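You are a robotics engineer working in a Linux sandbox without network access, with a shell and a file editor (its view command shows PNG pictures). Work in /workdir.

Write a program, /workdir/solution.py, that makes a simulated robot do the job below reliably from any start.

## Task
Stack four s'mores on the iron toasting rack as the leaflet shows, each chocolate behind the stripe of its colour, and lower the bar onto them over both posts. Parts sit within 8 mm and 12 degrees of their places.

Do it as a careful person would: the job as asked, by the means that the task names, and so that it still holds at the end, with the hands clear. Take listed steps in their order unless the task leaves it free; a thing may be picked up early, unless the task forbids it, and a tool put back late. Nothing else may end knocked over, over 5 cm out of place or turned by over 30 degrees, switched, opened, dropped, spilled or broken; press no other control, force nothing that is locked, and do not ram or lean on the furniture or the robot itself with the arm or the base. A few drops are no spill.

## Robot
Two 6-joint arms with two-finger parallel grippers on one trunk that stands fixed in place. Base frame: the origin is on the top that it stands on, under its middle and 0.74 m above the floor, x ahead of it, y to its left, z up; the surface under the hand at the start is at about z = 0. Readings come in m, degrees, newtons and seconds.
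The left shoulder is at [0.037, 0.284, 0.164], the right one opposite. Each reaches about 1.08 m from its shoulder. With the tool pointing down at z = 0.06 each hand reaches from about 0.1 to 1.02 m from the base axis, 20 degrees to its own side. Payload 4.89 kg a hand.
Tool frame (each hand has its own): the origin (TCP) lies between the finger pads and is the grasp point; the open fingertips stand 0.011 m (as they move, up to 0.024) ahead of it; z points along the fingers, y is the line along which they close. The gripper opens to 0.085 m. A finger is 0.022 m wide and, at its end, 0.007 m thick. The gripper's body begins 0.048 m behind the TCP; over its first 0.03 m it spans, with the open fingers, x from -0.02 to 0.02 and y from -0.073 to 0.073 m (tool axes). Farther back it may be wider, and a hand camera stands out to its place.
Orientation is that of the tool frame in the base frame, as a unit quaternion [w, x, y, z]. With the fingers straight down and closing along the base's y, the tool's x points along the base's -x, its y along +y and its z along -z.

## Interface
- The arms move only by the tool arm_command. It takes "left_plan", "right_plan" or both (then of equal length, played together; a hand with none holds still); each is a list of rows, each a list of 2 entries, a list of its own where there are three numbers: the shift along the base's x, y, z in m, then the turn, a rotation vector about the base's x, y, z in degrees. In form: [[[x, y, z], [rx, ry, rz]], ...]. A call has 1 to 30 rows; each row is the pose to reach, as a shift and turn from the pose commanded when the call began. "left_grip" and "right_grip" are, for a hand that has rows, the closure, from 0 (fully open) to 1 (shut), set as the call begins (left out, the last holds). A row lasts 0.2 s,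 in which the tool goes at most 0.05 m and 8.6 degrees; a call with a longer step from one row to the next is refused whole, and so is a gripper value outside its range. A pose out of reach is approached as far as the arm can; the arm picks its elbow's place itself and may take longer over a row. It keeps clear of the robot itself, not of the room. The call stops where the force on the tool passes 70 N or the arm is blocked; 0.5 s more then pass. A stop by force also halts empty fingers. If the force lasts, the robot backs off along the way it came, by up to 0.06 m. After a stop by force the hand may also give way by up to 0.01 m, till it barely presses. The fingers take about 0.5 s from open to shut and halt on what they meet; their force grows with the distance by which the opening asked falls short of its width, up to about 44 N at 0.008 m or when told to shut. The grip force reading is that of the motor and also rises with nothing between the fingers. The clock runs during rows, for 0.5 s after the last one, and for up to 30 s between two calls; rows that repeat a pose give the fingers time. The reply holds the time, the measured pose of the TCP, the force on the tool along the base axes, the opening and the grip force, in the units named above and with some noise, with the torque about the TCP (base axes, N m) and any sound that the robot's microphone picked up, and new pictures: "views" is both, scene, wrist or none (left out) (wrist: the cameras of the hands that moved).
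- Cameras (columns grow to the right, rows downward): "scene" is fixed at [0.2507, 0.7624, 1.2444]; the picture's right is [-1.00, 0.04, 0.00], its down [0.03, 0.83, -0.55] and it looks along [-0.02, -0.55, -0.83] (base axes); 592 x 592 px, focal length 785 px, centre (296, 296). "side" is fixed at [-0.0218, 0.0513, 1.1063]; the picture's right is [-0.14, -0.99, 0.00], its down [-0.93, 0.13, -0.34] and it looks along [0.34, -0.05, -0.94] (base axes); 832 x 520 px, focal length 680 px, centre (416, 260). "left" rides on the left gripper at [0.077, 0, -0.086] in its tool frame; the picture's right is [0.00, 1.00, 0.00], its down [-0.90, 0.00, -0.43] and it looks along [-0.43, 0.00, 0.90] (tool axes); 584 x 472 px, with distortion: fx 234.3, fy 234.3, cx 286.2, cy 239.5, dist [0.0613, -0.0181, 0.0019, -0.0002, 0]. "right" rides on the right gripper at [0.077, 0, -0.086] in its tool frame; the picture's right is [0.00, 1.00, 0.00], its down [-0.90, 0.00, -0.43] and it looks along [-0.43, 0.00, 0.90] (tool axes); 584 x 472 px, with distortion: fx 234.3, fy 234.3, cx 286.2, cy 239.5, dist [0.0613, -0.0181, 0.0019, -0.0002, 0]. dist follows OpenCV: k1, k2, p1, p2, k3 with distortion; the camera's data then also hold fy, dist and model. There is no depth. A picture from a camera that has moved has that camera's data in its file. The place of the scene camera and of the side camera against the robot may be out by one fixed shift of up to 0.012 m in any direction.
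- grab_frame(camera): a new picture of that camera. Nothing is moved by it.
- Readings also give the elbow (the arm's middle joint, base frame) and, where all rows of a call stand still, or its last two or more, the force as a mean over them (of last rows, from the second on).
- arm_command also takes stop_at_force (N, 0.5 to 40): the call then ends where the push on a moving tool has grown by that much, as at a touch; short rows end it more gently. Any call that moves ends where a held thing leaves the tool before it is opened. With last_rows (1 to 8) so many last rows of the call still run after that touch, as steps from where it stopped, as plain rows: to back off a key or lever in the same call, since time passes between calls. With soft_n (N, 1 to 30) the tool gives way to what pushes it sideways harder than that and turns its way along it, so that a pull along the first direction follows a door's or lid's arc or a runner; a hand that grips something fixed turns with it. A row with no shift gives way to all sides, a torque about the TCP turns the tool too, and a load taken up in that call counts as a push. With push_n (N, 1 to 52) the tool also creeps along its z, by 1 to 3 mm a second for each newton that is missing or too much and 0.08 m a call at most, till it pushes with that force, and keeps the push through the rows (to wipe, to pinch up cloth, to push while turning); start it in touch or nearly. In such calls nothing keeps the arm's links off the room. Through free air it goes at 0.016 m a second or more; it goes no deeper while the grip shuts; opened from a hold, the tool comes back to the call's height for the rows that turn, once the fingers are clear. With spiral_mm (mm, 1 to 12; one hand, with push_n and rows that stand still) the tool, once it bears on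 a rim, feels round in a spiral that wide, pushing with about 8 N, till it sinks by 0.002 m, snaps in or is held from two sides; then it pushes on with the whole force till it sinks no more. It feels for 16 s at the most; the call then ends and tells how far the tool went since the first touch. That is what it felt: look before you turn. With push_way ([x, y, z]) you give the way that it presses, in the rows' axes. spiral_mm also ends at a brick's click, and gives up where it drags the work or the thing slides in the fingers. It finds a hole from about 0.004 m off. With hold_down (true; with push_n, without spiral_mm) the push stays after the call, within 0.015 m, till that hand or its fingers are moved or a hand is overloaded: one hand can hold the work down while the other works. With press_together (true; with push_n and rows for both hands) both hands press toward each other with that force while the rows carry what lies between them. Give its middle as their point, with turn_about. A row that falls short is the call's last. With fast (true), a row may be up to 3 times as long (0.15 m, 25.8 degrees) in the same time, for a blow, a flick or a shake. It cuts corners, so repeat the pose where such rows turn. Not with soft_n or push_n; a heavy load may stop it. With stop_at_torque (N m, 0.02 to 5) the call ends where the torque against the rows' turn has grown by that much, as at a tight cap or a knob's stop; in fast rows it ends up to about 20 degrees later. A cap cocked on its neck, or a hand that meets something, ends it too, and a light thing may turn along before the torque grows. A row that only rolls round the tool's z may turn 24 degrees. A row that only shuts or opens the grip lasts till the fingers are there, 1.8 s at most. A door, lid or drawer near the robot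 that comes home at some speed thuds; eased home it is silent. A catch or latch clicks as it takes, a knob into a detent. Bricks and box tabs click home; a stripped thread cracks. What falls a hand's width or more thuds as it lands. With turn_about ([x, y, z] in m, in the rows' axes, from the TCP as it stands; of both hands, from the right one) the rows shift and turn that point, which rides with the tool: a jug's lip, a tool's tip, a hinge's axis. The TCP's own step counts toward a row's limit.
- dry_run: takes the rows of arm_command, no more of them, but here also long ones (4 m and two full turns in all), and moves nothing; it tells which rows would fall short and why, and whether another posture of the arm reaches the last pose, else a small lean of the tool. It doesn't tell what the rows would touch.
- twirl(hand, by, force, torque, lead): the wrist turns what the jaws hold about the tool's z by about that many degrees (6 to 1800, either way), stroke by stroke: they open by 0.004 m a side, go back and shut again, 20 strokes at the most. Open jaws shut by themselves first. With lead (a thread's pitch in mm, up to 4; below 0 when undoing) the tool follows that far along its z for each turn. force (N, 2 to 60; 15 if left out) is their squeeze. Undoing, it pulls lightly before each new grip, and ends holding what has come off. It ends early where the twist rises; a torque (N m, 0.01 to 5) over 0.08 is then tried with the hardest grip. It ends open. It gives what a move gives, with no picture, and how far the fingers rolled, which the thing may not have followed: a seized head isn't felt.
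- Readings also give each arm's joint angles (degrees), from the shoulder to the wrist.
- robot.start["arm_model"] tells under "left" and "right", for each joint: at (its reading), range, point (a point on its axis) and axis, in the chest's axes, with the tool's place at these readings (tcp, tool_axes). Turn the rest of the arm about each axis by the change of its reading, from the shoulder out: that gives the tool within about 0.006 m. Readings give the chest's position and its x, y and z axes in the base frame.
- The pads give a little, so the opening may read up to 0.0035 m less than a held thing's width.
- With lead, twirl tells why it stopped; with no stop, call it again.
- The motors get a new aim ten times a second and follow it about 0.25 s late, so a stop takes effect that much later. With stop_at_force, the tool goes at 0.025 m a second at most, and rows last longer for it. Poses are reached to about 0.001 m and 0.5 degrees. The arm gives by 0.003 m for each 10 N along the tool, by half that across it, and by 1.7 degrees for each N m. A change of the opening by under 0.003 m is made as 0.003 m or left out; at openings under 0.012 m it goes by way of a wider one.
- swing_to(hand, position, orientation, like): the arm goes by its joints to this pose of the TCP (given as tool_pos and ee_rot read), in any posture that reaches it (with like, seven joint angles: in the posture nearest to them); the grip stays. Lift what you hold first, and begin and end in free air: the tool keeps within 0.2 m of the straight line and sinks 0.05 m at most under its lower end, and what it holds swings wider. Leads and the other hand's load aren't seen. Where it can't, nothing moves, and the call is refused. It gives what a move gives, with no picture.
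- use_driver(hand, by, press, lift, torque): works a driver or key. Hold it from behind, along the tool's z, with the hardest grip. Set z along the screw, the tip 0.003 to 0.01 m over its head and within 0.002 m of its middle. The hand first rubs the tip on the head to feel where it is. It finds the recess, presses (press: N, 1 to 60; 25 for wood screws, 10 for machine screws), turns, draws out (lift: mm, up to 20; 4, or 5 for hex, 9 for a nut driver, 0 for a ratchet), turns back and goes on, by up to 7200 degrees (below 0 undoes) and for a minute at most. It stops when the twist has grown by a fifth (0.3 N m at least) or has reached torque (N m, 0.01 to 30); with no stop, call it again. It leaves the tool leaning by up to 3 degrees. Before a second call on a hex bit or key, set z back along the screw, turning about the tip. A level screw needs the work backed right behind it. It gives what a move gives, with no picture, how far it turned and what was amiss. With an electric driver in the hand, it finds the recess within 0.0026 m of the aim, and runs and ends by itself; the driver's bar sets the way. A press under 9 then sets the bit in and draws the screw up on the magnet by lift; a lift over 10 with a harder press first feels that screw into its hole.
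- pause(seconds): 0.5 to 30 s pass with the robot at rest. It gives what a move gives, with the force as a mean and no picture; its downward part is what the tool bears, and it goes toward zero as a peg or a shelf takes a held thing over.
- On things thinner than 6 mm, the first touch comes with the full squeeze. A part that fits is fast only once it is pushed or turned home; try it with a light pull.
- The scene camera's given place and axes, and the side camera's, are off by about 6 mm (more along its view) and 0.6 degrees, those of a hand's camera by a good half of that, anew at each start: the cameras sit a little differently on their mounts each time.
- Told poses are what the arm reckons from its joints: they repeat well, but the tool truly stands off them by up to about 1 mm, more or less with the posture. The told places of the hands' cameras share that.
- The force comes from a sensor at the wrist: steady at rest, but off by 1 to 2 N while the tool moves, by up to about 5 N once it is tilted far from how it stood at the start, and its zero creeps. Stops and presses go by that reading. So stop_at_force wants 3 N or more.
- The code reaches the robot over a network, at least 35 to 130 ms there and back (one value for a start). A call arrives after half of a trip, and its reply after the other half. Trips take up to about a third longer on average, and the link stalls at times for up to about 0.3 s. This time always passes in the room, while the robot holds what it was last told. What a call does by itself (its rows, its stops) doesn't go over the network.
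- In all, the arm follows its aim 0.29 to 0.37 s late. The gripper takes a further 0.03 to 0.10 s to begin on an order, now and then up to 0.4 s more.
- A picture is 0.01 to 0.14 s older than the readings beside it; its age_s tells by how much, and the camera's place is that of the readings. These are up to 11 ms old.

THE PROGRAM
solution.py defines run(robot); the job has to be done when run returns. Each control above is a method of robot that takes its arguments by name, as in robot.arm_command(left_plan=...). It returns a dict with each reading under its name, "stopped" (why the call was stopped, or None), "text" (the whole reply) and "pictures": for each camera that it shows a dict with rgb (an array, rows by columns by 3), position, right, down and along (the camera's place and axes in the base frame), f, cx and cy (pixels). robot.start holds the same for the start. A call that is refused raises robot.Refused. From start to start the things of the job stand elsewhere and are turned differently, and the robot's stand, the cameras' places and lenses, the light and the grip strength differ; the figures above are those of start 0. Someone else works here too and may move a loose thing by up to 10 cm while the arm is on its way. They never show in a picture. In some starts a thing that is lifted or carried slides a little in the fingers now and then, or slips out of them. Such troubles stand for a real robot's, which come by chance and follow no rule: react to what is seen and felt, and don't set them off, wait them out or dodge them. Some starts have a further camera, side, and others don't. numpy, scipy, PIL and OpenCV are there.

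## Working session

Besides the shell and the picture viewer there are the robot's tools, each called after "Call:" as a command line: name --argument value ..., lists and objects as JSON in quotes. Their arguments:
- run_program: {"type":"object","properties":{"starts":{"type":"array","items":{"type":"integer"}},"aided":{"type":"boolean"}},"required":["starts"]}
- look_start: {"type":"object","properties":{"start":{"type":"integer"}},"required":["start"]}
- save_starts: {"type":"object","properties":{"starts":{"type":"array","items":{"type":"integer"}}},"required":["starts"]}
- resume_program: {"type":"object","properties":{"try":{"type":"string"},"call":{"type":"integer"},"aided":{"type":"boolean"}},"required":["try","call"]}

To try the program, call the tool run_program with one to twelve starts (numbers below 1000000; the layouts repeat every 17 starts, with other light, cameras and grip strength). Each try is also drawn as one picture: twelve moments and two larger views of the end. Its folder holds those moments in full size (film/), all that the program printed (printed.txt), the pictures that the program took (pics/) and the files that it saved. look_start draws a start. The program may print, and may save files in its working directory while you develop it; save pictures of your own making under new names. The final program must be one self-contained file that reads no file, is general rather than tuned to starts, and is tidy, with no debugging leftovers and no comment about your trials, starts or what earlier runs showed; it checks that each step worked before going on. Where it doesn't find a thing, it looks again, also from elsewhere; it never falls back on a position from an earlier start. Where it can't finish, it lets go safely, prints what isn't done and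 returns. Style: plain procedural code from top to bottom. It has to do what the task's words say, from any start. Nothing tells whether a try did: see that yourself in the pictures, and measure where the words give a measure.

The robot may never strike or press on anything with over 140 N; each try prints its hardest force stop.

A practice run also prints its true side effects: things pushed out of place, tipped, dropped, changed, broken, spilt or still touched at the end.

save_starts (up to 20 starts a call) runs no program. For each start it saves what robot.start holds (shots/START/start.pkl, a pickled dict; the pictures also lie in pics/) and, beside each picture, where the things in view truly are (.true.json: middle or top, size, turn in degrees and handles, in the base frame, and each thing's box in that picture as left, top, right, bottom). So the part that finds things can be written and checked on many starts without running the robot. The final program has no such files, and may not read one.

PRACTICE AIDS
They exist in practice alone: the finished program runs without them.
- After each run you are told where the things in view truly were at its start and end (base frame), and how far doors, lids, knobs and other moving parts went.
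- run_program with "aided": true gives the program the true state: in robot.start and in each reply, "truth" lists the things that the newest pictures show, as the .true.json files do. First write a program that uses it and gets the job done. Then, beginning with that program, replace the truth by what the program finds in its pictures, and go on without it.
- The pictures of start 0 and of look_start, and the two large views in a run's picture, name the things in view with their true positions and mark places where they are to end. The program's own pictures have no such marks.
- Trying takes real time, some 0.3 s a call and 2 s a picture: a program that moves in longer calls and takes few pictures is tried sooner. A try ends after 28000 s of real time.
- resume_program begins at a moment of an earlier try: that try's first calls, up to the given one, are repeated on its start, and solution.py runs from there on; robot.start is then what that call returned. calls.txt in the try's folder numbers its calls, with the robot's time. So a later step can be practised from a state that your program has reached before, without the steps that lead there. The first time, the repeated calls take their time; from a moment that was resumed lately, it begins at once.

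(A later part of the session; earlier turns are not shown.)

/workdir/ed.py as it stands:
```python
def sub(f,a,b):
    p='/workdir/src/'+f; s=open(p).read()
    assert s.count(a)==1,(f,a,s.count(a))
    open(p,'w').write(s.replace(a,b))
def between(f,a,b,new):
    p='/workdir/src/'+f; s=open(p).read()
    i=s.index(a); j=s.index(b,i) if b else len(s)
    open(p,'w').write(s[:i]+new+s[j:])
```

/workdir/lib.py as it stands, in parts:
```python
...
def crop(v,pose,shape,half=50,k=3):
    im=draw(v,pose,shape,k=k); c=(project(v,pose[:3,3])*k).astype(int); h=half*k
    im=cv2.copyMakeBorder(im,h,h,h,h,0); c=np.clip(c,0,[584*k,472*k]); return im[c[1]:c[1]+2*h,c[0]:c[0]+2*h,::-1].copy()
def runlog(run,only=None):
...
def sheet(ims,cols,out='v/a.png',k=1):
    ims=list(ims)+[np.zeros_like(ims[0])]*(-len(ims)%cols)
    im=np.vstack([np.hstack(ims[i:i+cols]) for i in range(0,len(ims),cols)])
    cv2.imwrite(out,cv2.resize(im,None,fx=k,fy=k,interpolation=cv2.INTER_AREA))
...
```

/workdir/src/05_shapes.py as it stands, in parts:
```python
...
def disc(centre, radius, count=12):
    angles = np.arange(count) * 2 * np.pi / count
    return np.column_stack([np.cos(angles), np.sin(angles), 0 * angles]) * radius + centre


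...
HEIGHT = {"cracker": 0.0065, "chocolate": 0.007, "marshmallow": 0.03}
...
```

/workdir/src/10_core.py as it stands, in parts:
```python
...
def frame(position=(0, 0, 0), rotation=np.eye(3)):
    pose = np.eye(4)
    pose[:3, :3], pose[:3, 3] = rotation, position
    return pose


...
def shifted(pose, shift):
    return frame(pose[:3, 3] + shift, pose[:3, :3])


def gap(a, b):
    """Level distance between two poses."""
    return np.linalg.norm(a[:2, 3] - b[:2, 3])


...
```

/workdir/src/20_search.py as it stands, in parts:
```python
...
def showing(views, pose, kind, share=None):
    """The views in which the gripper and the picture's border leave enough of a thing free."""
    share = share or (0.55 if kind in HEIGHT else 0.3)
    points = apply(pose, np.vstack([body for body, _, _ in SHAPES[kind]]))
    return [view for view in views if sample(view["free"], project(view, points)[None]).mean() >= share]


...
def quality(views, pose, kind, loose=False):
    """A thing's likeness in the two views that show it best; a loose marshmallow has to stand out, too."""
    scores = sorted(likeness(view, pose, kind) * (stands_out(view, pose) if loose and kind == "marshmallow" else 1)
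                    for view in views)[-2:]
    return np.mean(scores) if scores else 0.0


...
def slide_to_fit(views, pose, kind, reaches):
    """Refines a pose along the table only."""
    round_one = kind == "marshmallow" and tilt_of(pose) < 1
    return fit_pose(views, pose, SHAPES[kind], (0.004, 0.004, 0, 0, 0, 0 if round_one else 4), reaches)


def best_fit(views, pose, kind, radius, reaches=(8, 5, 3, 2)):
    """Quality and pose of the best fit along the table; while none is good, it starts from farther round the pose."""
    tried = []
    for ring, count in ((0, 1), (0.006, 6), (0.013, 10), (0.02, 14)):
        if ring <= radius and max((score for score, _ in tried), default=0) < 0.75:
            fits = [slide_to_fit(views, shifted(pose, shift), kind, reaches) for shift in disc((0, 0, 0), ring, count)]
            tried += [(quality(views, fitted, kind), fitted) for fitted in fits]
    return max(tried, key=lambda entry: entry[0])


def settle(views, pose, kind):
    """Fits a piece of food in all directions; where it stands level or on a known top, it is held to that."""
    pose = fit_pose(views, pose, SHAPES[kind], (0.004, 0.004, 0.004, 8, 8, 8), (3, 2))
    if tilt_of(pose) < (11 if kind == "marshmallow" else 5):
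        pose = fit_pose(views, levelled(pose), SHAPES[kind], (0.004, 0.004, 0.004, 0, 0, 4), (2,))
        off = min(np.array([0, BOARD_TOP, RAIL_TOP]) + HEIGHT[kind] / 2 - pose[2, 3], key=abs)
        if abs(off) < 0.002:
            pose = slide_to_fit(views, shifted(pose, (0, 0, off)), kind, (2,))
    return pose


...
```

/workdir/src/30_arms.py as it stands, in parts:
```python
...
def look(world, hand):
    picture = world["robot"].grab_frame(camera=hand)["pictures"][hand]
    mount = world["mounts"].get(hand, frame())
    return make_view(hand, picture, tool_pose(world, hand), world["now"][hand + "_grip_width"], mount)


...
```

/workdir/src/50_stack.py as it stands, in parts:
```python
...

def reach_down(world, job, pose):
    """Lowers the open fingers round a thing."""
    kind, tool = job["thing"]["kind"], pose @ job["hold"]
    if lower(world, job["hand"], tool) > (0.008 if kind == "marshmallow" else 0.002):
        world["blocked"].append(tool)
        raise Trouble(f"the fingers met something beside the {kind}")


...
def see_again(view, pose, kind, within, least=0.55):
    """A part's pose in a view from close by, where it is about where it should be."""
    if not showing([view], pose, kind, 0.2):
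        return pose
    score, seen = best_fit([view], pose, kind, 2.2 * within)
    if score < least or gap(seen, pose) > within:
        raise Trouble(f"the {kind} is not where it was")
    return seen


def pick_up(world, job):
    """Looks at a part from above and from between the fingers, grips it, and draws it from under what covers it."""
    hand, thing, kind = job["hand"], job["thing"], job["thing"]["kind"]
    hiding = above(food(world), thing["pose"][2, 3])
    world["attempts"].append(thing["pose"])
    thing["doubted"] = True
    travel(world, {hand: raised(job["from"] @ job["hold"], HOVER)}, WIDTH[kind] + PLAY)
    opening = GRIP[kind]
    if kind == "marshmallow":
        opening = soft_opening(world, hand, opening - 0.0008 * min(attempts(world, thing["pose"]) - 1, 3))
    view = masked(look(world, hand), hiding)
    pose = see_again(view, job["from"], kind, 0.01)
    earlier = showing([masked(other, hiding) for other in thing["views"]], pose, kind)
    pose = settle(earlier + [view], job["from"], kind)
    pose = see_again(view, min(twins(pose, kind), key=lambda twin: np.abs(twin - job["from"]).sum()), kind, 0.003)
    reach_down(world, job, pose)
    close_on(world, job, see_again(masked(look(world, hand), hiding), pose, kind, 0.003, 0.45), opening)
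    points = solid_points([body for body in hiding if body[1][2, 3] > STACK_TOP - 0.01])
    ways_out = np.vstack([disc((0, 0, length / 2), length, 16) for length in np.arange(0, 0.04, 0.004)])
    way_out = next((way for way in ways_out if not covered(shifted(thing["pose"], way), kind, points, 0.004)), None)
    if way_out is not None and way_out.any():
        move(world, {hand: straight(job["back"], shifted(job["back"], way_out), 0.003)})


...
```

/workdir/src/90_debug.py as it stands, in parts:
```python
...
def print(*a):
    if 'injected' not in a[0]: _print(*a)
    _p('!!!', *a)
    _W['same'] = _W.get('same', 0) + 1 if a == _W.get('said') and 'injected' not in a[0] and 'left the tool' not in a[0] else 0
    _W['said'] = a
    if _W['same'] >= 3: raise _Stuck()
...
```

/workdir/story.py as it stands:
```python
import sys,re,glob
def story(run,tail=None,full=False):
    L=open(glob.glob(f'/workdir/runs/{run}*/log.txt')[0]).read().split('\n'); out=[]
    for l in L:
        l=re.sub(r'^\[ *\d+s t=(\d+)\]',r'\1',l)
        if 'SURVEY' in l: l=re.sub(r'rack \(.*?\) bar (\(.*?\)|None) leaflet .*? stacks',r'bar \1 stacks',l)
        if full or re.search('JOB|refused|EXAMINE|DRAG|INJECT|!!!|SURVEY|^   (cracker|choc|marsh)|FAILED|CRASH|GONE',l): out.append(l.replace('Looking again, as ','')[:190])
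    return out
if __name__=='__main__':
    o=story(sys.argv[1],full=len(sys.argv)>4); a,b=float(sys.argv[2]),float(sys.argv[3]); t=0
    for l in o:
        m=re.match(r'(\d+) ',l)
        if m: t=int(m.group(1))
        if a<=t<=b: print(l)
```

View /workdir/v/a.png

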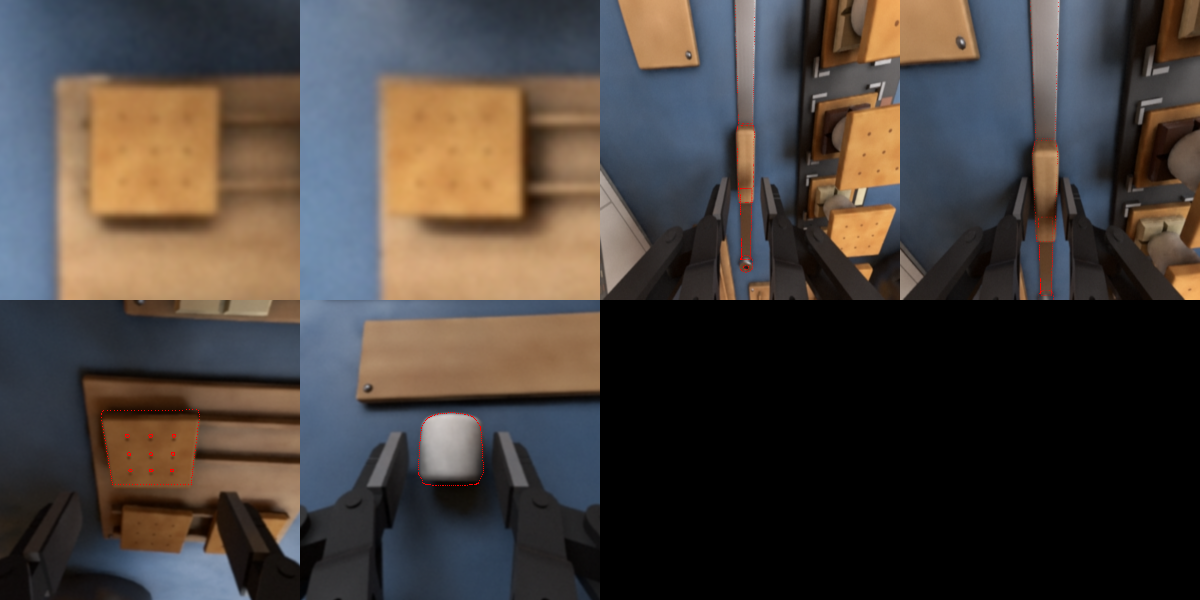

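```bash
cd /workdir && cat > /tmp/a.py <<'EOF'
from ed import *
between('20_search.py','def best_fit','def settle','''def best_fit(views, pose, kind, radius, reaches=(8, 5, 3, 2)):
    """Quality and pose of the best fit along the table; while none is good, it starts from farther round the pose."""
    tried = []
    for ring, count in ((0, 1), (0.006, 6), (0.013, 10), (0.02, 14)):
        if ring <= radius and max((score for score, _ in tried), default=0) < 0.75:
            fits = [slide_to_fit(views, shifted(pose, shift), kind, reaches) for shift in disc((0, 0, 0), ring, count)]
            tried += [(quality(views, fitted, kind), fitted) for fitted in fits]
    return max(tried, key=lambda entry: entry[0] - 12 * min(gap(entry[1], pose), 0.008))


''')
sub('50_stack.py','''    score, seen = best_fit([view], pose, kind, 2.2 * within)''','''    score, seen = best_fit([view], pose, kind, 2.2 * within * (kind in HEIGHT))''')
sub('50_stack.py','''key=lambda twin: np.abs(twin - job["from"]).sum()), kind, 0.003)''','''key=lambda twin: np.abs(twin - job["from"]).sum()), kind, 0.005)''')
sub('50_stack.py','''hiding), pose, kind, 0.003, 0.45), opening)''','''hiding), pose, kind, 0.004, 0.45), opening)''')
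sub('60_bar.py','''    reach_down(world, job, pose)
    see_again(look(world, hand), pose, "bar", 0.004)''','''    reach_down(world, job, pose)
    see_again(look(world, hand), pose, "bar", 0.004, 0.45)''')
EOF
python3 - < /tmp/a.py; for s in 119 126; do echo == $s; python3 story.py 022_start$s 0 99999 | grep -n "INJECT" | tail -2;  python3 story.py 022_start$s 0 99999 | tail -32 | head -14; done
```

```text
== 119
116:2390 INJECT cracker 19 27 (277.7,-2.6,124.9 yaw 102.8 tilt 11)
126:2664 INJECT cracker 22 25 (258.5,-52.6,111.3 yaw 89.7 tilt 12)
2664 INJECT cracker 22 25 (258.5,-52.6,111.3 yaw 89.7 tilt 12)
2665 !!! injected drop.
2746 EXAMINE cracker [286.2 -11.8  20. ] view 326 missing 1  
2779 EXAMINE cracker [ 34.2 236.2  20. ] view 328 missing 1  
2838 EXAMINE cracker [290.2 152.2  20. ] view 332 missing 1  
2948 EXAMINE cracker [286.4 -11.7  20. ] view 347 missing 1  
2991 EXAMINE cracker [214.4 -51.6  20. ] view 350 missing 1  
3034 EXAMINE cracker [ 34.8 196.7  20. ] view 353 missing 1  
3034 SURVEY to view 353 bar (352.7,-9.1,0.0 yaw 94.0 tilt 0) stacks [4, 4, 3, 4] loose 0 missing [1, 0, 0] 
3034 !!! no cracker can be brought to the rack.
3124 EXAMINE cracker [286.  -11.7  20. ] view 364 missing 1  
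3124 EXAMINE cracker [ 54.  248.3  20. ] view 364 missing 1  
3176 EXAMINE cracker [ -2.  228.3  20. ] view 367 missing 1  
3286 EXAMINE cracker [286.2 -11.7  20. ] view 382 missing 1  
== 126
63:1552 INJECT cracker 12 22 (180.5,-173.3,108.1 yaw -124.2 tilt 10)
75:2115 INJECT cracker 23 30 (129.8,-142.2,110.0 yaw -110.4 tilt 1)
2341 EXAMINE cracker [ 28.4 240.6  20. ] view 244 missing 1 (169.5,-160.2,10.8 yaw 78.6 tilt 16)  TRUTH-est [-0.5  0.2 -0.8] yaw 0.4 tilt 15
2379 EXAMINE cracker [201.6   9.2  20. ] view 247 missing 1 (169.5,-160.2,10.8 yaw 78.6 tilt 16)  TRUTH-est [-0.5  0.2 -0.8] yaw 0.4 tilt 15
2509 EXAMINE cracker [196.2 141.   20. ] view 263 missing 1 (169.5,-160.2,10.8 yaw 78.6 tilt 16)  TRUTH-est [-0.5  0.2 -0.8] yaw 0.4 tilt 15
2561 EXAMINE cracker [201.8   9.2  20. ] view 266 missing 1 (169.5,-160.2,10.8 yaw 78.6 tilt 16)  TRUTH-est [-0.5  0.2 -0.8] yaw 0.4 tilt 15
2619 EXAMINE cracker [ 35.8 214.8  20. ] view 269 missing 1 (169.5,-160.2,10.8 yaw 78.6 tilt 16)  TRUTH-est [-0.5  0.2 -0.8] yaw 0.4 tilt 15
2619 SURVEY to view 269 bar (325.8,-22.0,0.0 yaw 104.7 tilt 0) stacks [3, 3, 3, 3] loose 3 missing [1, 0, 0] 
   cracker (169.5,-160.2,10.8 yaw 78.6 tilt 16) 143
2619 JOB right cracker (169.5,-160.2,10.8 yaw -11.3 tilt 16) -> bay 3 (170.9,97.2,52.8 yaw 78.4 tilt 0) lean 12 hold [-4.1  0.  18.9]
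2779 EXAMINE cracker [203.7 139.4  20. ] view 285 missing 1 (248.9,351.2,18.2 yaw 86.5 tilt 0)  TRUTH-est [ 0.1  0.8 -0.3] yaw -0.5 tilt 0
2845 EXAMINE cracker [ 173.5 -148.4   20. ] view 289 missing 1 (248.9,351.2,18.2 yaw 86.5 tilt 0)  TRUTH-est [ 0.1  0.8 -0.3] yaw -0.5 tilt 0
2845 EXAMINE cracker [ 29.2 264.8  20. ] view 289 missing 1 (248.9,351.2,18.2 yaw 86.5 tilt 0)  TRUTH-est [ 0.1  0.8 -0.3] yaw -0.5 tilt 0
2985 EXAMINE cracker [200.7 144.   20. ] view 305 missing 1 (248.9,351.2,18.2 yaw 86.5 tilt 0)  TRUTH-est [ 0.1  0.8 -0.3] yaw -0.5 tilt 0
3041 EXAMINE cracker [197.7   9.9  20. ] view 308 missing 1 (248.9,351.2,18.2 yaw 86.5 tilt 0)  TRUTH-est [ 0.1  0.8 -0.3] yaw -0.5 tilt 0
3107 EXAMINE cracker [ 173.4 -148.4   20. ] view 312 missing 1 (248.9,351.2,18.2 yaw 86.5 tilt 0)  TRUTH-est [ 0.1  0.8 -0.3] yaw -0.5 tilt 0
```

```bash
cd /workdir && cat > /tmp/a.py <<'EOF'
from lib import *
ims=[]
for run,ids in (('022_start119',[322,323,324,325,347,348,349]),('022_start126',[285,286,287,288,308])):
    V,w=runlog(run,lambda i,e: i in ids)
    T=[t for i in ids for t in V[i]['truth'] or [] if 'graham' in t['name'] and t['tilt']>40]
    print(run,T[0]); P=frame(T[0]['centre'])
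    for i in ids: ims.append(crop(V[i],P,[],75,2))
sheet(ims,4)
EOF
python3 - < /tmp/a.py; grep -h "graham" -A12 runs/022_start119/*.json 2>/dev/null | head -5
```

```text
022_start119 {'name': 'graham cracker', 'centre': [0.271, -0.019, 0.031], 'size': [0.056, 0.056, 0.006], 'yaw': 177.0, 'tilt': 56, 'foot_top_z': [0.006, 0.056]}
022_start126 {'name': 'graham cracker', 'centre': [0.187, 0.142, 0.034], 'size': [0.056, 0.056, 0.006], 'yaw': 95.0, 'tilt': 103, 'foot_top_z': [0.006, 0.062]}
```

View /workdir/v/a.png

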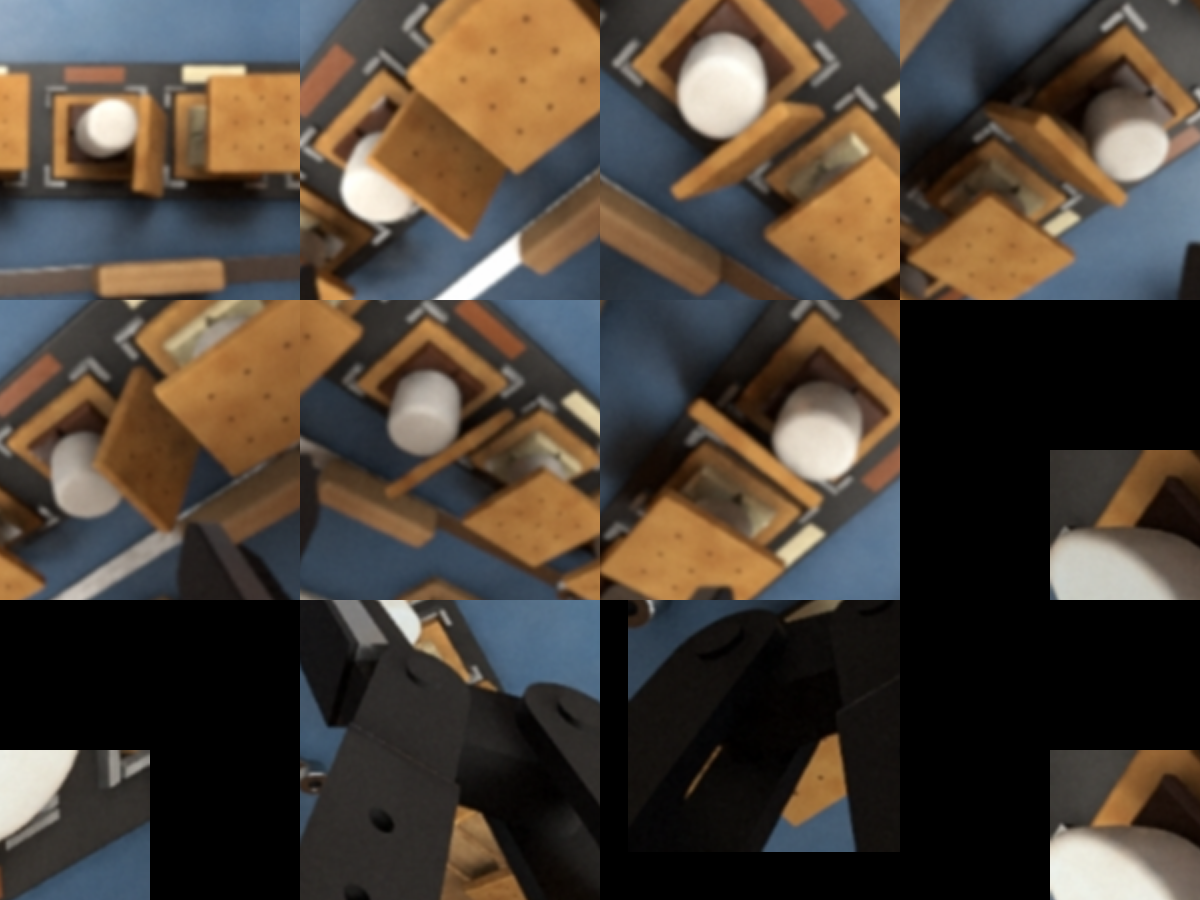

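```bash
cd /workdir && cat > /tmp/a.py <<'EOF'
from lib import *
ims=[]
V,w=runlog('022_start126',lambda i,e: 228<i<312)
P=frame((0.187, 0.142, 0.034))
S=[v for v in V if v and showing([v],P,'cracker',0.8)]
S.sort(key=lambda v: np.linalg.norm(v['pose'][:3,3]-P[:3,3]))
seen=[]
for v in S:
    if any(np.linalg.norm(v['pose'][:3,3]-s)<0.03 for s in seen): continue
    seen.append(v['pose'][:3,3]); print(v['id'],v['pose'][:3,3]-P[:3,3])
    ims.append(crop(v,P,[],50,3))
sheet(ims[:12],4)
EOF
python3 - < /tmp/a.py
```

```text
264 [-0.07 -0.05  0.17]
282 [-0.03  0.05  0.18]
283 [-0.06 -0.08  0.16]
259 [0.02 0.01 0.2 ]
272 [-0.04 -0.13  0.14]
305 [ 0.09 -0.05  0.17]
242 [ 0.09 -0.08  0.16]
266 [-0.14  0.09  0.2 ]
268 [-0.23 -0.01  0.17]
249 [0.11 0.13 0.27]
231 [ 0.12 -0.01  0.3 ]
293 [ 0.12 -0.11  0.32]
290 [ 0.12 -0.15  0.31]
233 [0.12 0.26 0.3 ]
280 [ 0.12 -0.28  0.29]
```

View /workdir/v/a.png

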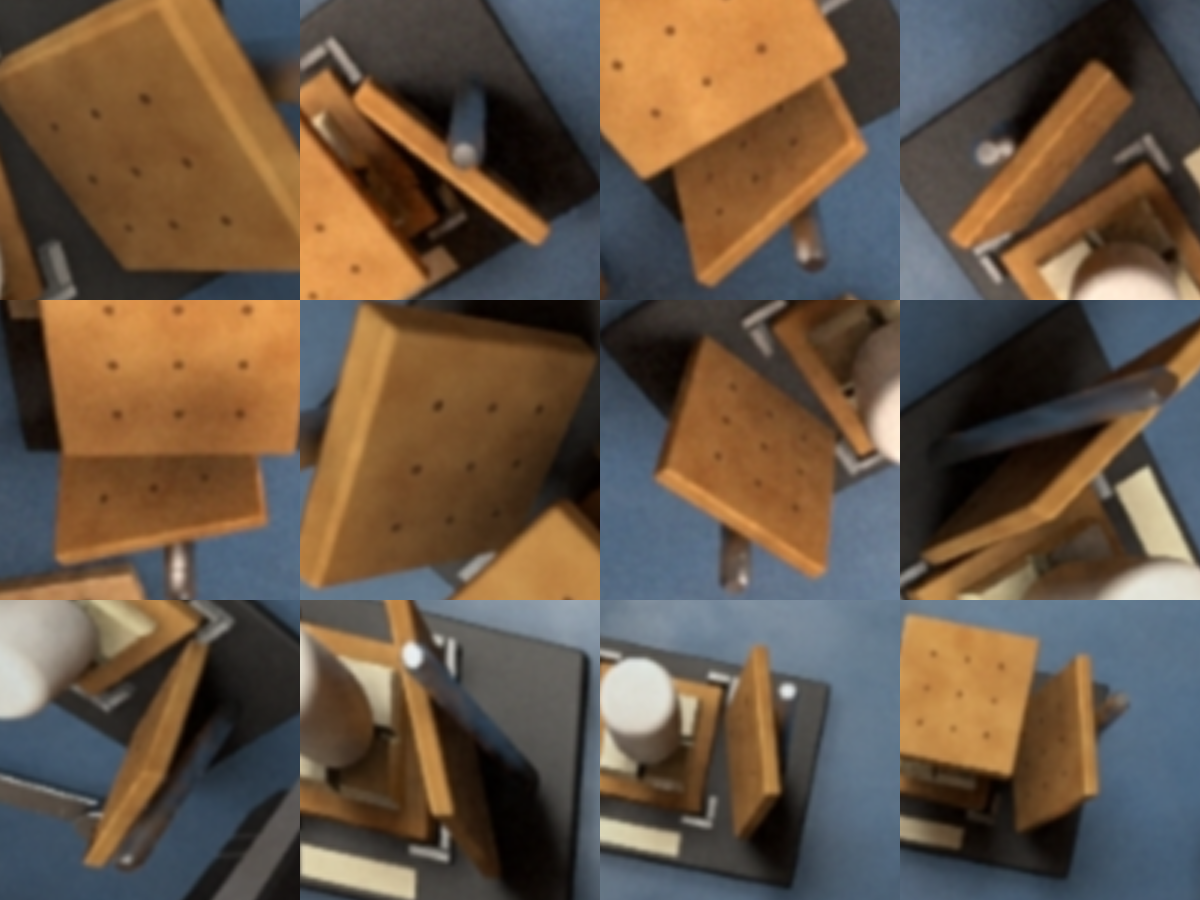

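```bash
cd /workdir && for s in 124 133; do echo == $s; python3 story.py 022_start$s 0 99999 | grep "INJECT" | tail -4; done; python3 - <<'EOF'
from story import story
for s in (124,133):
    o=story(f'022_start{s}')
    idx=[i for i,l in enumerate(o) if 'INJECT cracker' in l]
    first=[i for i in idx if any('stacks [3' in l or 'stacks [4' in l for l in o[:i])][0]
    print('==',s)
    for l in o[first-1:first+42]: print(l[:130])
EOF
```

```text
== 124
1660 INJECT cracker 36 40 (182.3,86.8,110.0 yaw 74.6 tilt 0)
1785 INJECT cracker 12 17 (203.7,160.1,111.6 yaw -105.4 tilt 11)
2289 INJECT forced drag
2770 INJECT cracker 26 34 (181.5,67.5,111.2 yaw -119.6 tilt 10)
== 133
1730 INJECT forced drag
1957 INJECT cracker 16 22 (204.1,84.5,124.6 yaw 118.9 tilt 12)
2420 INJECT cracker 10 11 (219.6,40.0,111.3 yaw 115.7 tilt 12)
2825 INJECT cracker 4 21 (270.3,424.3,101.7 yaw 176.0 tilt 11)
== 124
1632 JOB left cracker (341.8,407.6,18.2 yaw 93.2 tilt 0) -> bay 1 (182.8,88.1,52.8 yaw -105.4 tilt 0) lean 0 hold [-0.  0. 17.]
1660 INJECT cracker 36 40 (182.3,86.8,110.0 yaw 74.6 tilt 0)
1662 !!! injected drop.
1748 EXAMINE cracker [216.6 120.4  20. ] view 220 missing 0 (206.9,101.6,35.6 yaw -7.1 tilt 43)  TRUTH-est [0.1 0.4 1.4] yaw 14.1 
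1748 SURVEY to view 220 bar (338.2,61.6,0.0 yaw 83.0 tilt 0) stacks [3, 3, 3, 3] loose 4 missing [0, 0, 0] 
   cracker (206.9,101.6,35.6 yaw -7.1 tilt 43) 69
1748 JOB left cracker (206.9,101.6,35.6 yaw 97.5 tilt 43) -> bay 0 (204.0,165.3,52.8 yaw 74.6 tilt 0) lean 12 hold [-4.1  0.  18.9
1785 INJECT cracker 12 17 (203.7,160.1,111.6 yaw -105.4 tilt 11)
1787 !!! injected drop.
1886 EXAMINE cracker [168.6 141.7  20. ] view 234 missing 0 (193.5,120.5,33.6 yaw 76.0 tilt 41)  TRUTH-est [ 0.5 -0.5 -0.6] yaw -0
1886 SURVEY to view 234 bar (338.2,61.7,0.0 yaw 83.0 tilt 0) stacks [3, 3, 3, 3] loose 4 missing [0, 0, 0] 
   cracker (193.5,120.5,33.6 yaw 76.0 tilt 41) 71
1886 JOB left cracker (193.5,120.5,33.6 yaw -104.0 tilt 41) -> bay 0 (204.1,165.2,52.8 yaw -105.4 tilt 0) lean 32 hold [10.5  0.  
1962   still marshmallow (182.9,88.0,35.1 yaw 2.7 tilt 0) views 3 q 0.56 of 0.45 GONE
1962   still marshmallow (182.9,88.0,35.1 yaw 2.7 tilt 0) views 3 q 0.56 of 0.45 GONE
1962   still chocolate (182.0,88.1,16.0 yaw 74.0 tilt 0) views 3 q 0.39 of 0.45 GONE
2018 EXAMINE marshmallow [181.6  84.   35. ] view 250 missing 0 (181.2,84.0,35.3 yaw 5.8 tilt 0)  TRUTH-est [-0.2 -0.  -0.3] yaw 1
2018 SURVEY to view 250 bar (338.1,61.7,0.0 yaw 83.0 tilt 0) stacks [4, 2, 3, 3] loose 4 missing [0, 0, 0] 
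   marshmallow (181.2,84.0,35.3 yaw 5.8 tilt 0) 165
2018 JOB right cracker (245.9,-306.2,18.2 yaw -4.0 tilt 0) -> bay 2 (161.8,11.2,52.8 yaw 74.6 tilt 0) lean 12 hold [ 4.1  0.  18.9
2053 refused right cracker (251.3,408.8,18.2 yaw 173.3 tilt 0) -> bay 1 (183.0,88.3,52.8 yaw 74.6 tilt 0) lean 12 hold [-4.1  0.  
2053 JOB right cracker (246.8,-226.8,18.2 yaw -82.8 tilt 0) -> bay 1 (183.0,88.3,52.8 yaw 74.6 tilt 0) lean 0 hold [-0.  0. 17.]
2080 !!! the arm was stopped in row 28 (right hand): the held thing left the tool; the commanded pose is now the measured one.
2112   still cracker (162.1,12.0,52.8 yaw 74.7 tilt 0) views 2 q 0.27 of 0.45 GONE
2155 EXAMINE cracker [222.7  41.5  10.5] view 267 missing 0 (222.7,41.3,10.4 yaw 23.3 tilt 12)  TRUTH-est [ 0.3 -0.3  0.6] yaw -0.
2155   still cracker (162.1,12.0,52.8 yaw 74.7 tilt 0) views 2 q 0.27 of 0.45 GONE
2220 EXAMINE cracker [245.5 195.5  20. ] view 271 missing 1 (222.7,41.3,10.4 yaw 23.3 tilt 12)  TRUTH-est [ 0.3 -0.3  0.6] yaw -0.
2289 EXAMINE cracker [144.3  53.2  20. ] view 275 missing 0 (171.9,32.1,39.6 yaw -5.4 tilt 53)  TRUTH-est [ 0.1 -0.1 -0.6] yaw 0.4
2289 SURVEY to view 275 bar (338.2,61.8,0.0 yaw 83.0 tilt 0) stacks [4, 3, 3, 3] loose 3 missing [0, 0, 0] 
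   cracker (222.7,41.3,10.4 yaw 23.3 tilt 12) 138
   cracker (171.9,32.1,39.6 yaw -5.4 tilt 53) 53
2289 INJECT forced drag
2289 DRAG cracker (171.9,32.1,39.6 yaw -5.4 tilt 53) -> (232.6,-2.9,39.6 yaw 16.6 tilt 53)
2364   still marshmallow (161.7,10.3,34.5 yaw 74.5 tilt 0) views 2 q 0.38 of 0.45 GONE
2435 EXAMINE cracker [241.8 196.4  20. ] view 287 missing 1 (222.7,41.3,10.4 yaw 23.3 tilt 12)  TRUTH-est [ 1.3 -0.3  0.6] yaw -0.
2482 EXAMINE cracker [ 30.3 242.2  20. ] view 288 missing 1 (222.7,41.3,10.4 yaw 23.3 tilt 12)  TRUTH-est [ 1.3 -0.3  0.6] yaw -0.
2519 EXAMINE cracker [154.9 -28.6  20. ] view 291 missing 1 (222.7,41.3,10.4 yaw 23.3 tilt 12)  TRUTH-est [ 1.3 -0.3  0.6] yaw -0.
2560   still marshmallow (161.9,10.3,34.5 yaw 74.5 tilt 0) views 5 q 0.40 of 0.45 GONE
2621 EXAMINE cracker [156.1 -24.8  20. ] view 306 missing 1 (222.7,41.3,10.4 yaw 23.3 tilt 12)  TRUTH-est [ 1.3 -0.3  0.6] yaw -0.
2668 EXAMINE cracker [241.7 196.4  20. ] view 310 missing 1 (222.7,41.3,10.4 yaw 23.3 tilt 12)  TRUTH-est [ 1.3 -0.3  0.6] yaw -0.
2716 EXAMINE cracker [172.4  49.6  20. ] view 313 missing 1 (222.7,41.3,10.4 yaw 23.3 tilt 12)  TRUTH-est [ 1.3 -0.3  0.6] yaw -0.
2716 SURVEY to view 313 bar (338.1,61.9,0.0 yaw 83.0 tilt 0) stacks [4, 3, 3, 3] loose 2 missing [1, 0, 0] 
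2716 JOB left cracker (222.7,41.3,10.4 yaw -67.9 tilt 12) -> bay 1 (182.9,88.1,52.8 yaw 74.6 tilt 0) lean 12 hold [-20.1   0.   18
== 133
1626 JOB left cracker (343.0,464.5,18.2 yaw 97.7 tilt 0) -> bay 2 (221.7,36.6,52.8 yaw -64.5 tilt 0) lean 0 hold [-0.  0. 17.]
1648 INJECT cracker 17 34 (359.5,222.6,105.5 yaw -173.0 tilt 0)
1649 !!! injected drop.
1730 EXAMINE cracker [371.7 275.5  11.2] view 233 missing 0 (371.7,275.2,11.2 yaw 22.9 tilt 0)  TRUTH-est [ 0.3 -0.2  1.7] yaw 0.1
1730 SURVEY to view 233 bar (369.2,100.0,0.0 yaw 92.0 tilt 0) stacks [3, 3, 3, 3] loose 4 missing [0, 0, 0] 
   cracker (371.7,275.2,11.2 yaw 22.9 tilt 0) 138
1730 INJECT forced drag
1730 DRAG cracker (371.7,275.2,11.2 yaw 22.9 tilt 0) -> (361.7,292.5,11.2 yaw 22.9 tilt 0)
1844 EXAMINE cracker [360.2 293.1  12.5] view 245 missing 0 (360.3,293.3,12.0 yaw 23.1 tilt 20)  TRUTH-est [-0.3 -0.3  0. ] yaw -0
1844 SURVEY to view 245 bar (369.1,100.1,0.0 yaw 92.2 tilt 0) stacks [3, 3, 3, 3] loose 4 missing [0, 0, 0] 
   cracker (360.3,293.3,12.0 yaw 23.1 tilt 20) 127
1844 JOB left cracker (360.3,293.3,12.0 yaw 113.1 tilt 20) -> bay 2 (221.6,36.5,52.8 yaw -64.6 tilt 0) lean 12 hold [-4.1  0.  18.
1929 SURVEY to view 257 bar (369.4,100.0,0.0 yaw 92.1 tilt 0) stacks [3, 3, 4, 3] loose 3 missing [0, 0, 0] 
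1938 JOB right cracker (254.1,-258.5,18.2 yaw -1.9 tilt 0) -> bay 1 (187.3,108.9,52.8 yaw -64.6 tilt 0) lean 12 hold [ 4.1  0.  18
1957 INJECT cracker 16 22 (204.1,84.5,124.6 yaw 118.9 tilt 12)
1958 !!! injected drop.
1989   still cracker (220.5,36.1,52.8 yaw -65.1 tilt 0) views 2 q 0.22 of 0.45 GONE
2052 EXAMINE cracker [267.6  14.2  20. ] view 270 missing 0 (247.6,13.8,25.3 yaw 25.3 tilt 21)  TRUTH-est [ 0.4  0.2 -0.3] yaw -0.
2052   still cracker (220.5,36.1,52.8 yaw -65.1 tilt 0) views 2 q 0.22 of 0.45 GONE
2052   still marshmallow (222.4,38.0,34.5 yaw -64.7 tilt 0) views 2 q 0.27 of 0.45 GONE
2109 EXAMINE cracker [222.4  81.3  20. ] view 273 missing 1 (247.6,13.8,25.3 yaw 25.3 tilt 21)  TRUTH-est [ 0.4  0.2 -0.3] yaw -0.
2109 EXAMINE cracker [ 16.9 271.5  20. ] view 273 missing 1 (247.6,13.8,25.3 yaw 25.3 tilt 21)  TRUTH-est [ 0.4  0.2 -0.3] yaw -0.
2160 EXAMINE cracker [188.8  12.2  20. ] view 276 missing 1 (247.6,13.8,25.3 yaw 25.3 tilt 21)  TRUTH-est [ 0.4  0.2 -0.3] yaw -0.
2206   still marshmallow (222.3,37.8,34.5 yaw -64.7 tilt 0) views 5 q 0.36 of 0.45 GONE
2270 EXAMINE cracker [218.8  79.4  20. ] view 291 missing 1 (247.6,13.8,25.3 yaw 25.3 tilt 21)  TRUTH-est [ 0.4  0.2 -0.3] yaw -0.
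2320 EXAMINE cracker [187.1  15.6  20. ] view 294 missing 1 (247.6,13.8,25.3 yaw 25.3 tilt 21)  TRUTH-est [ 0.4  0.2 -0.3] yaw -0.
2370 EXAMINE cracker [190.7  17.3  20. ] view 297 missing 1 (247.6,13.8,25.3 yaw 25.3 tilt 21)  TRUTH-est [ 0.4  0.2 -0.3] yaw -0.
2370 SURVEY to view 297 bar (369.1,100.3,0.0 yaw 92.1 tilt 0) stacks [3, 3, 3, 3] loose 3 missing [1, 0, 0] 
   cracker (247.6,13.8,25.3 yaw 25.3 tilt 21) nan
2370 JOB left cracker (247.6,13.8,25.3 yaw -65.0 tilt 21) -> bay 2 (221.5,36.4,52.8 yaw -64.6 tilt 0) lean 12 hold [-4.1  0.  18.9
2420 INJECT cracker 10 11 (219.6,40.0,111.3 yaw 115.7 tilt 12)
2422 !!! injected drop.
2451   still marshmallow (222.3,37.8,34.5 yaw -64.7 tilt 0) views 2 q 0.14 of 0.45 GONE
2508 EXAMINE cracker [256.7   8.8  20. ] view 310 missing 2 (253.1,371.1,18.2 yaw 2.2 tilt 0)  TRUTH-est [-0.1 -0.1 -0.3] yaw -0.2
2559 EXAMINE cracker [258.4   5.2  20. ] view 313 missing 2 (253.1,371.1,18.2 yaw 2.2 tilt 0)  TRUTH-est [-0.1 -0.1 -0.3] yaw -0.2
2598 EXAMINE cracker [222.4  81.1  20. ] view 316 missing 2 (253.1,371.1,18.2 yaw 2.2 tilt 0)  TRUTH-est [-0.1 -0.1 -0.3] yaw -0.2
2643   still marshmallow (222.4,37.9,34.5 yaw -64.7 tilt 0) views 5 q 0.19 of 0.45 GONE
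2703 EXAMINE cracker [227.9  -4.8  20. ] view 331 missing 2 (253.1,371.1,18.2 yaw 2.2 tilt 0)  TRUTH-est [-0.1 -0.1 -0.3] yaw -0.2
2742 EXAMINE cracker [255.1  12.5  20. ] view 334 missing 2 (253.1,371.1,18.2 yaw 2.2 tilt 0)  TRUTH-est [-0.1 -0.1 -0.3] yaw -0.2
2788 EXAMINE cracker [218.8  79.5  20. ] view 337 missing 2 (253.1,371.1,18.2 yaw 2.2 tilt 0)  TRUTH-est [-0.1 -0.1 -0.3] yaw -0.2
2788 SURVEY to view 337 bar (369.4,100.4,0.0 yaw 92.2 tilt 0) stacks [3, 3, 3, 3] loose 2 missing [2, 0, 0] 
2788 JOB left cracker (255.5,455.8,18.2 yaw 3.6 tilt 0) -> bay 0 (152.9,181.0,52.8 yaw -64.6 tilt 0) lean 12 hold [ 4.1  0.  18.9]
2825 INJECT cracker 4 21 (270.3,424.3,101.7 yaw 176.0 tilt 11)
```

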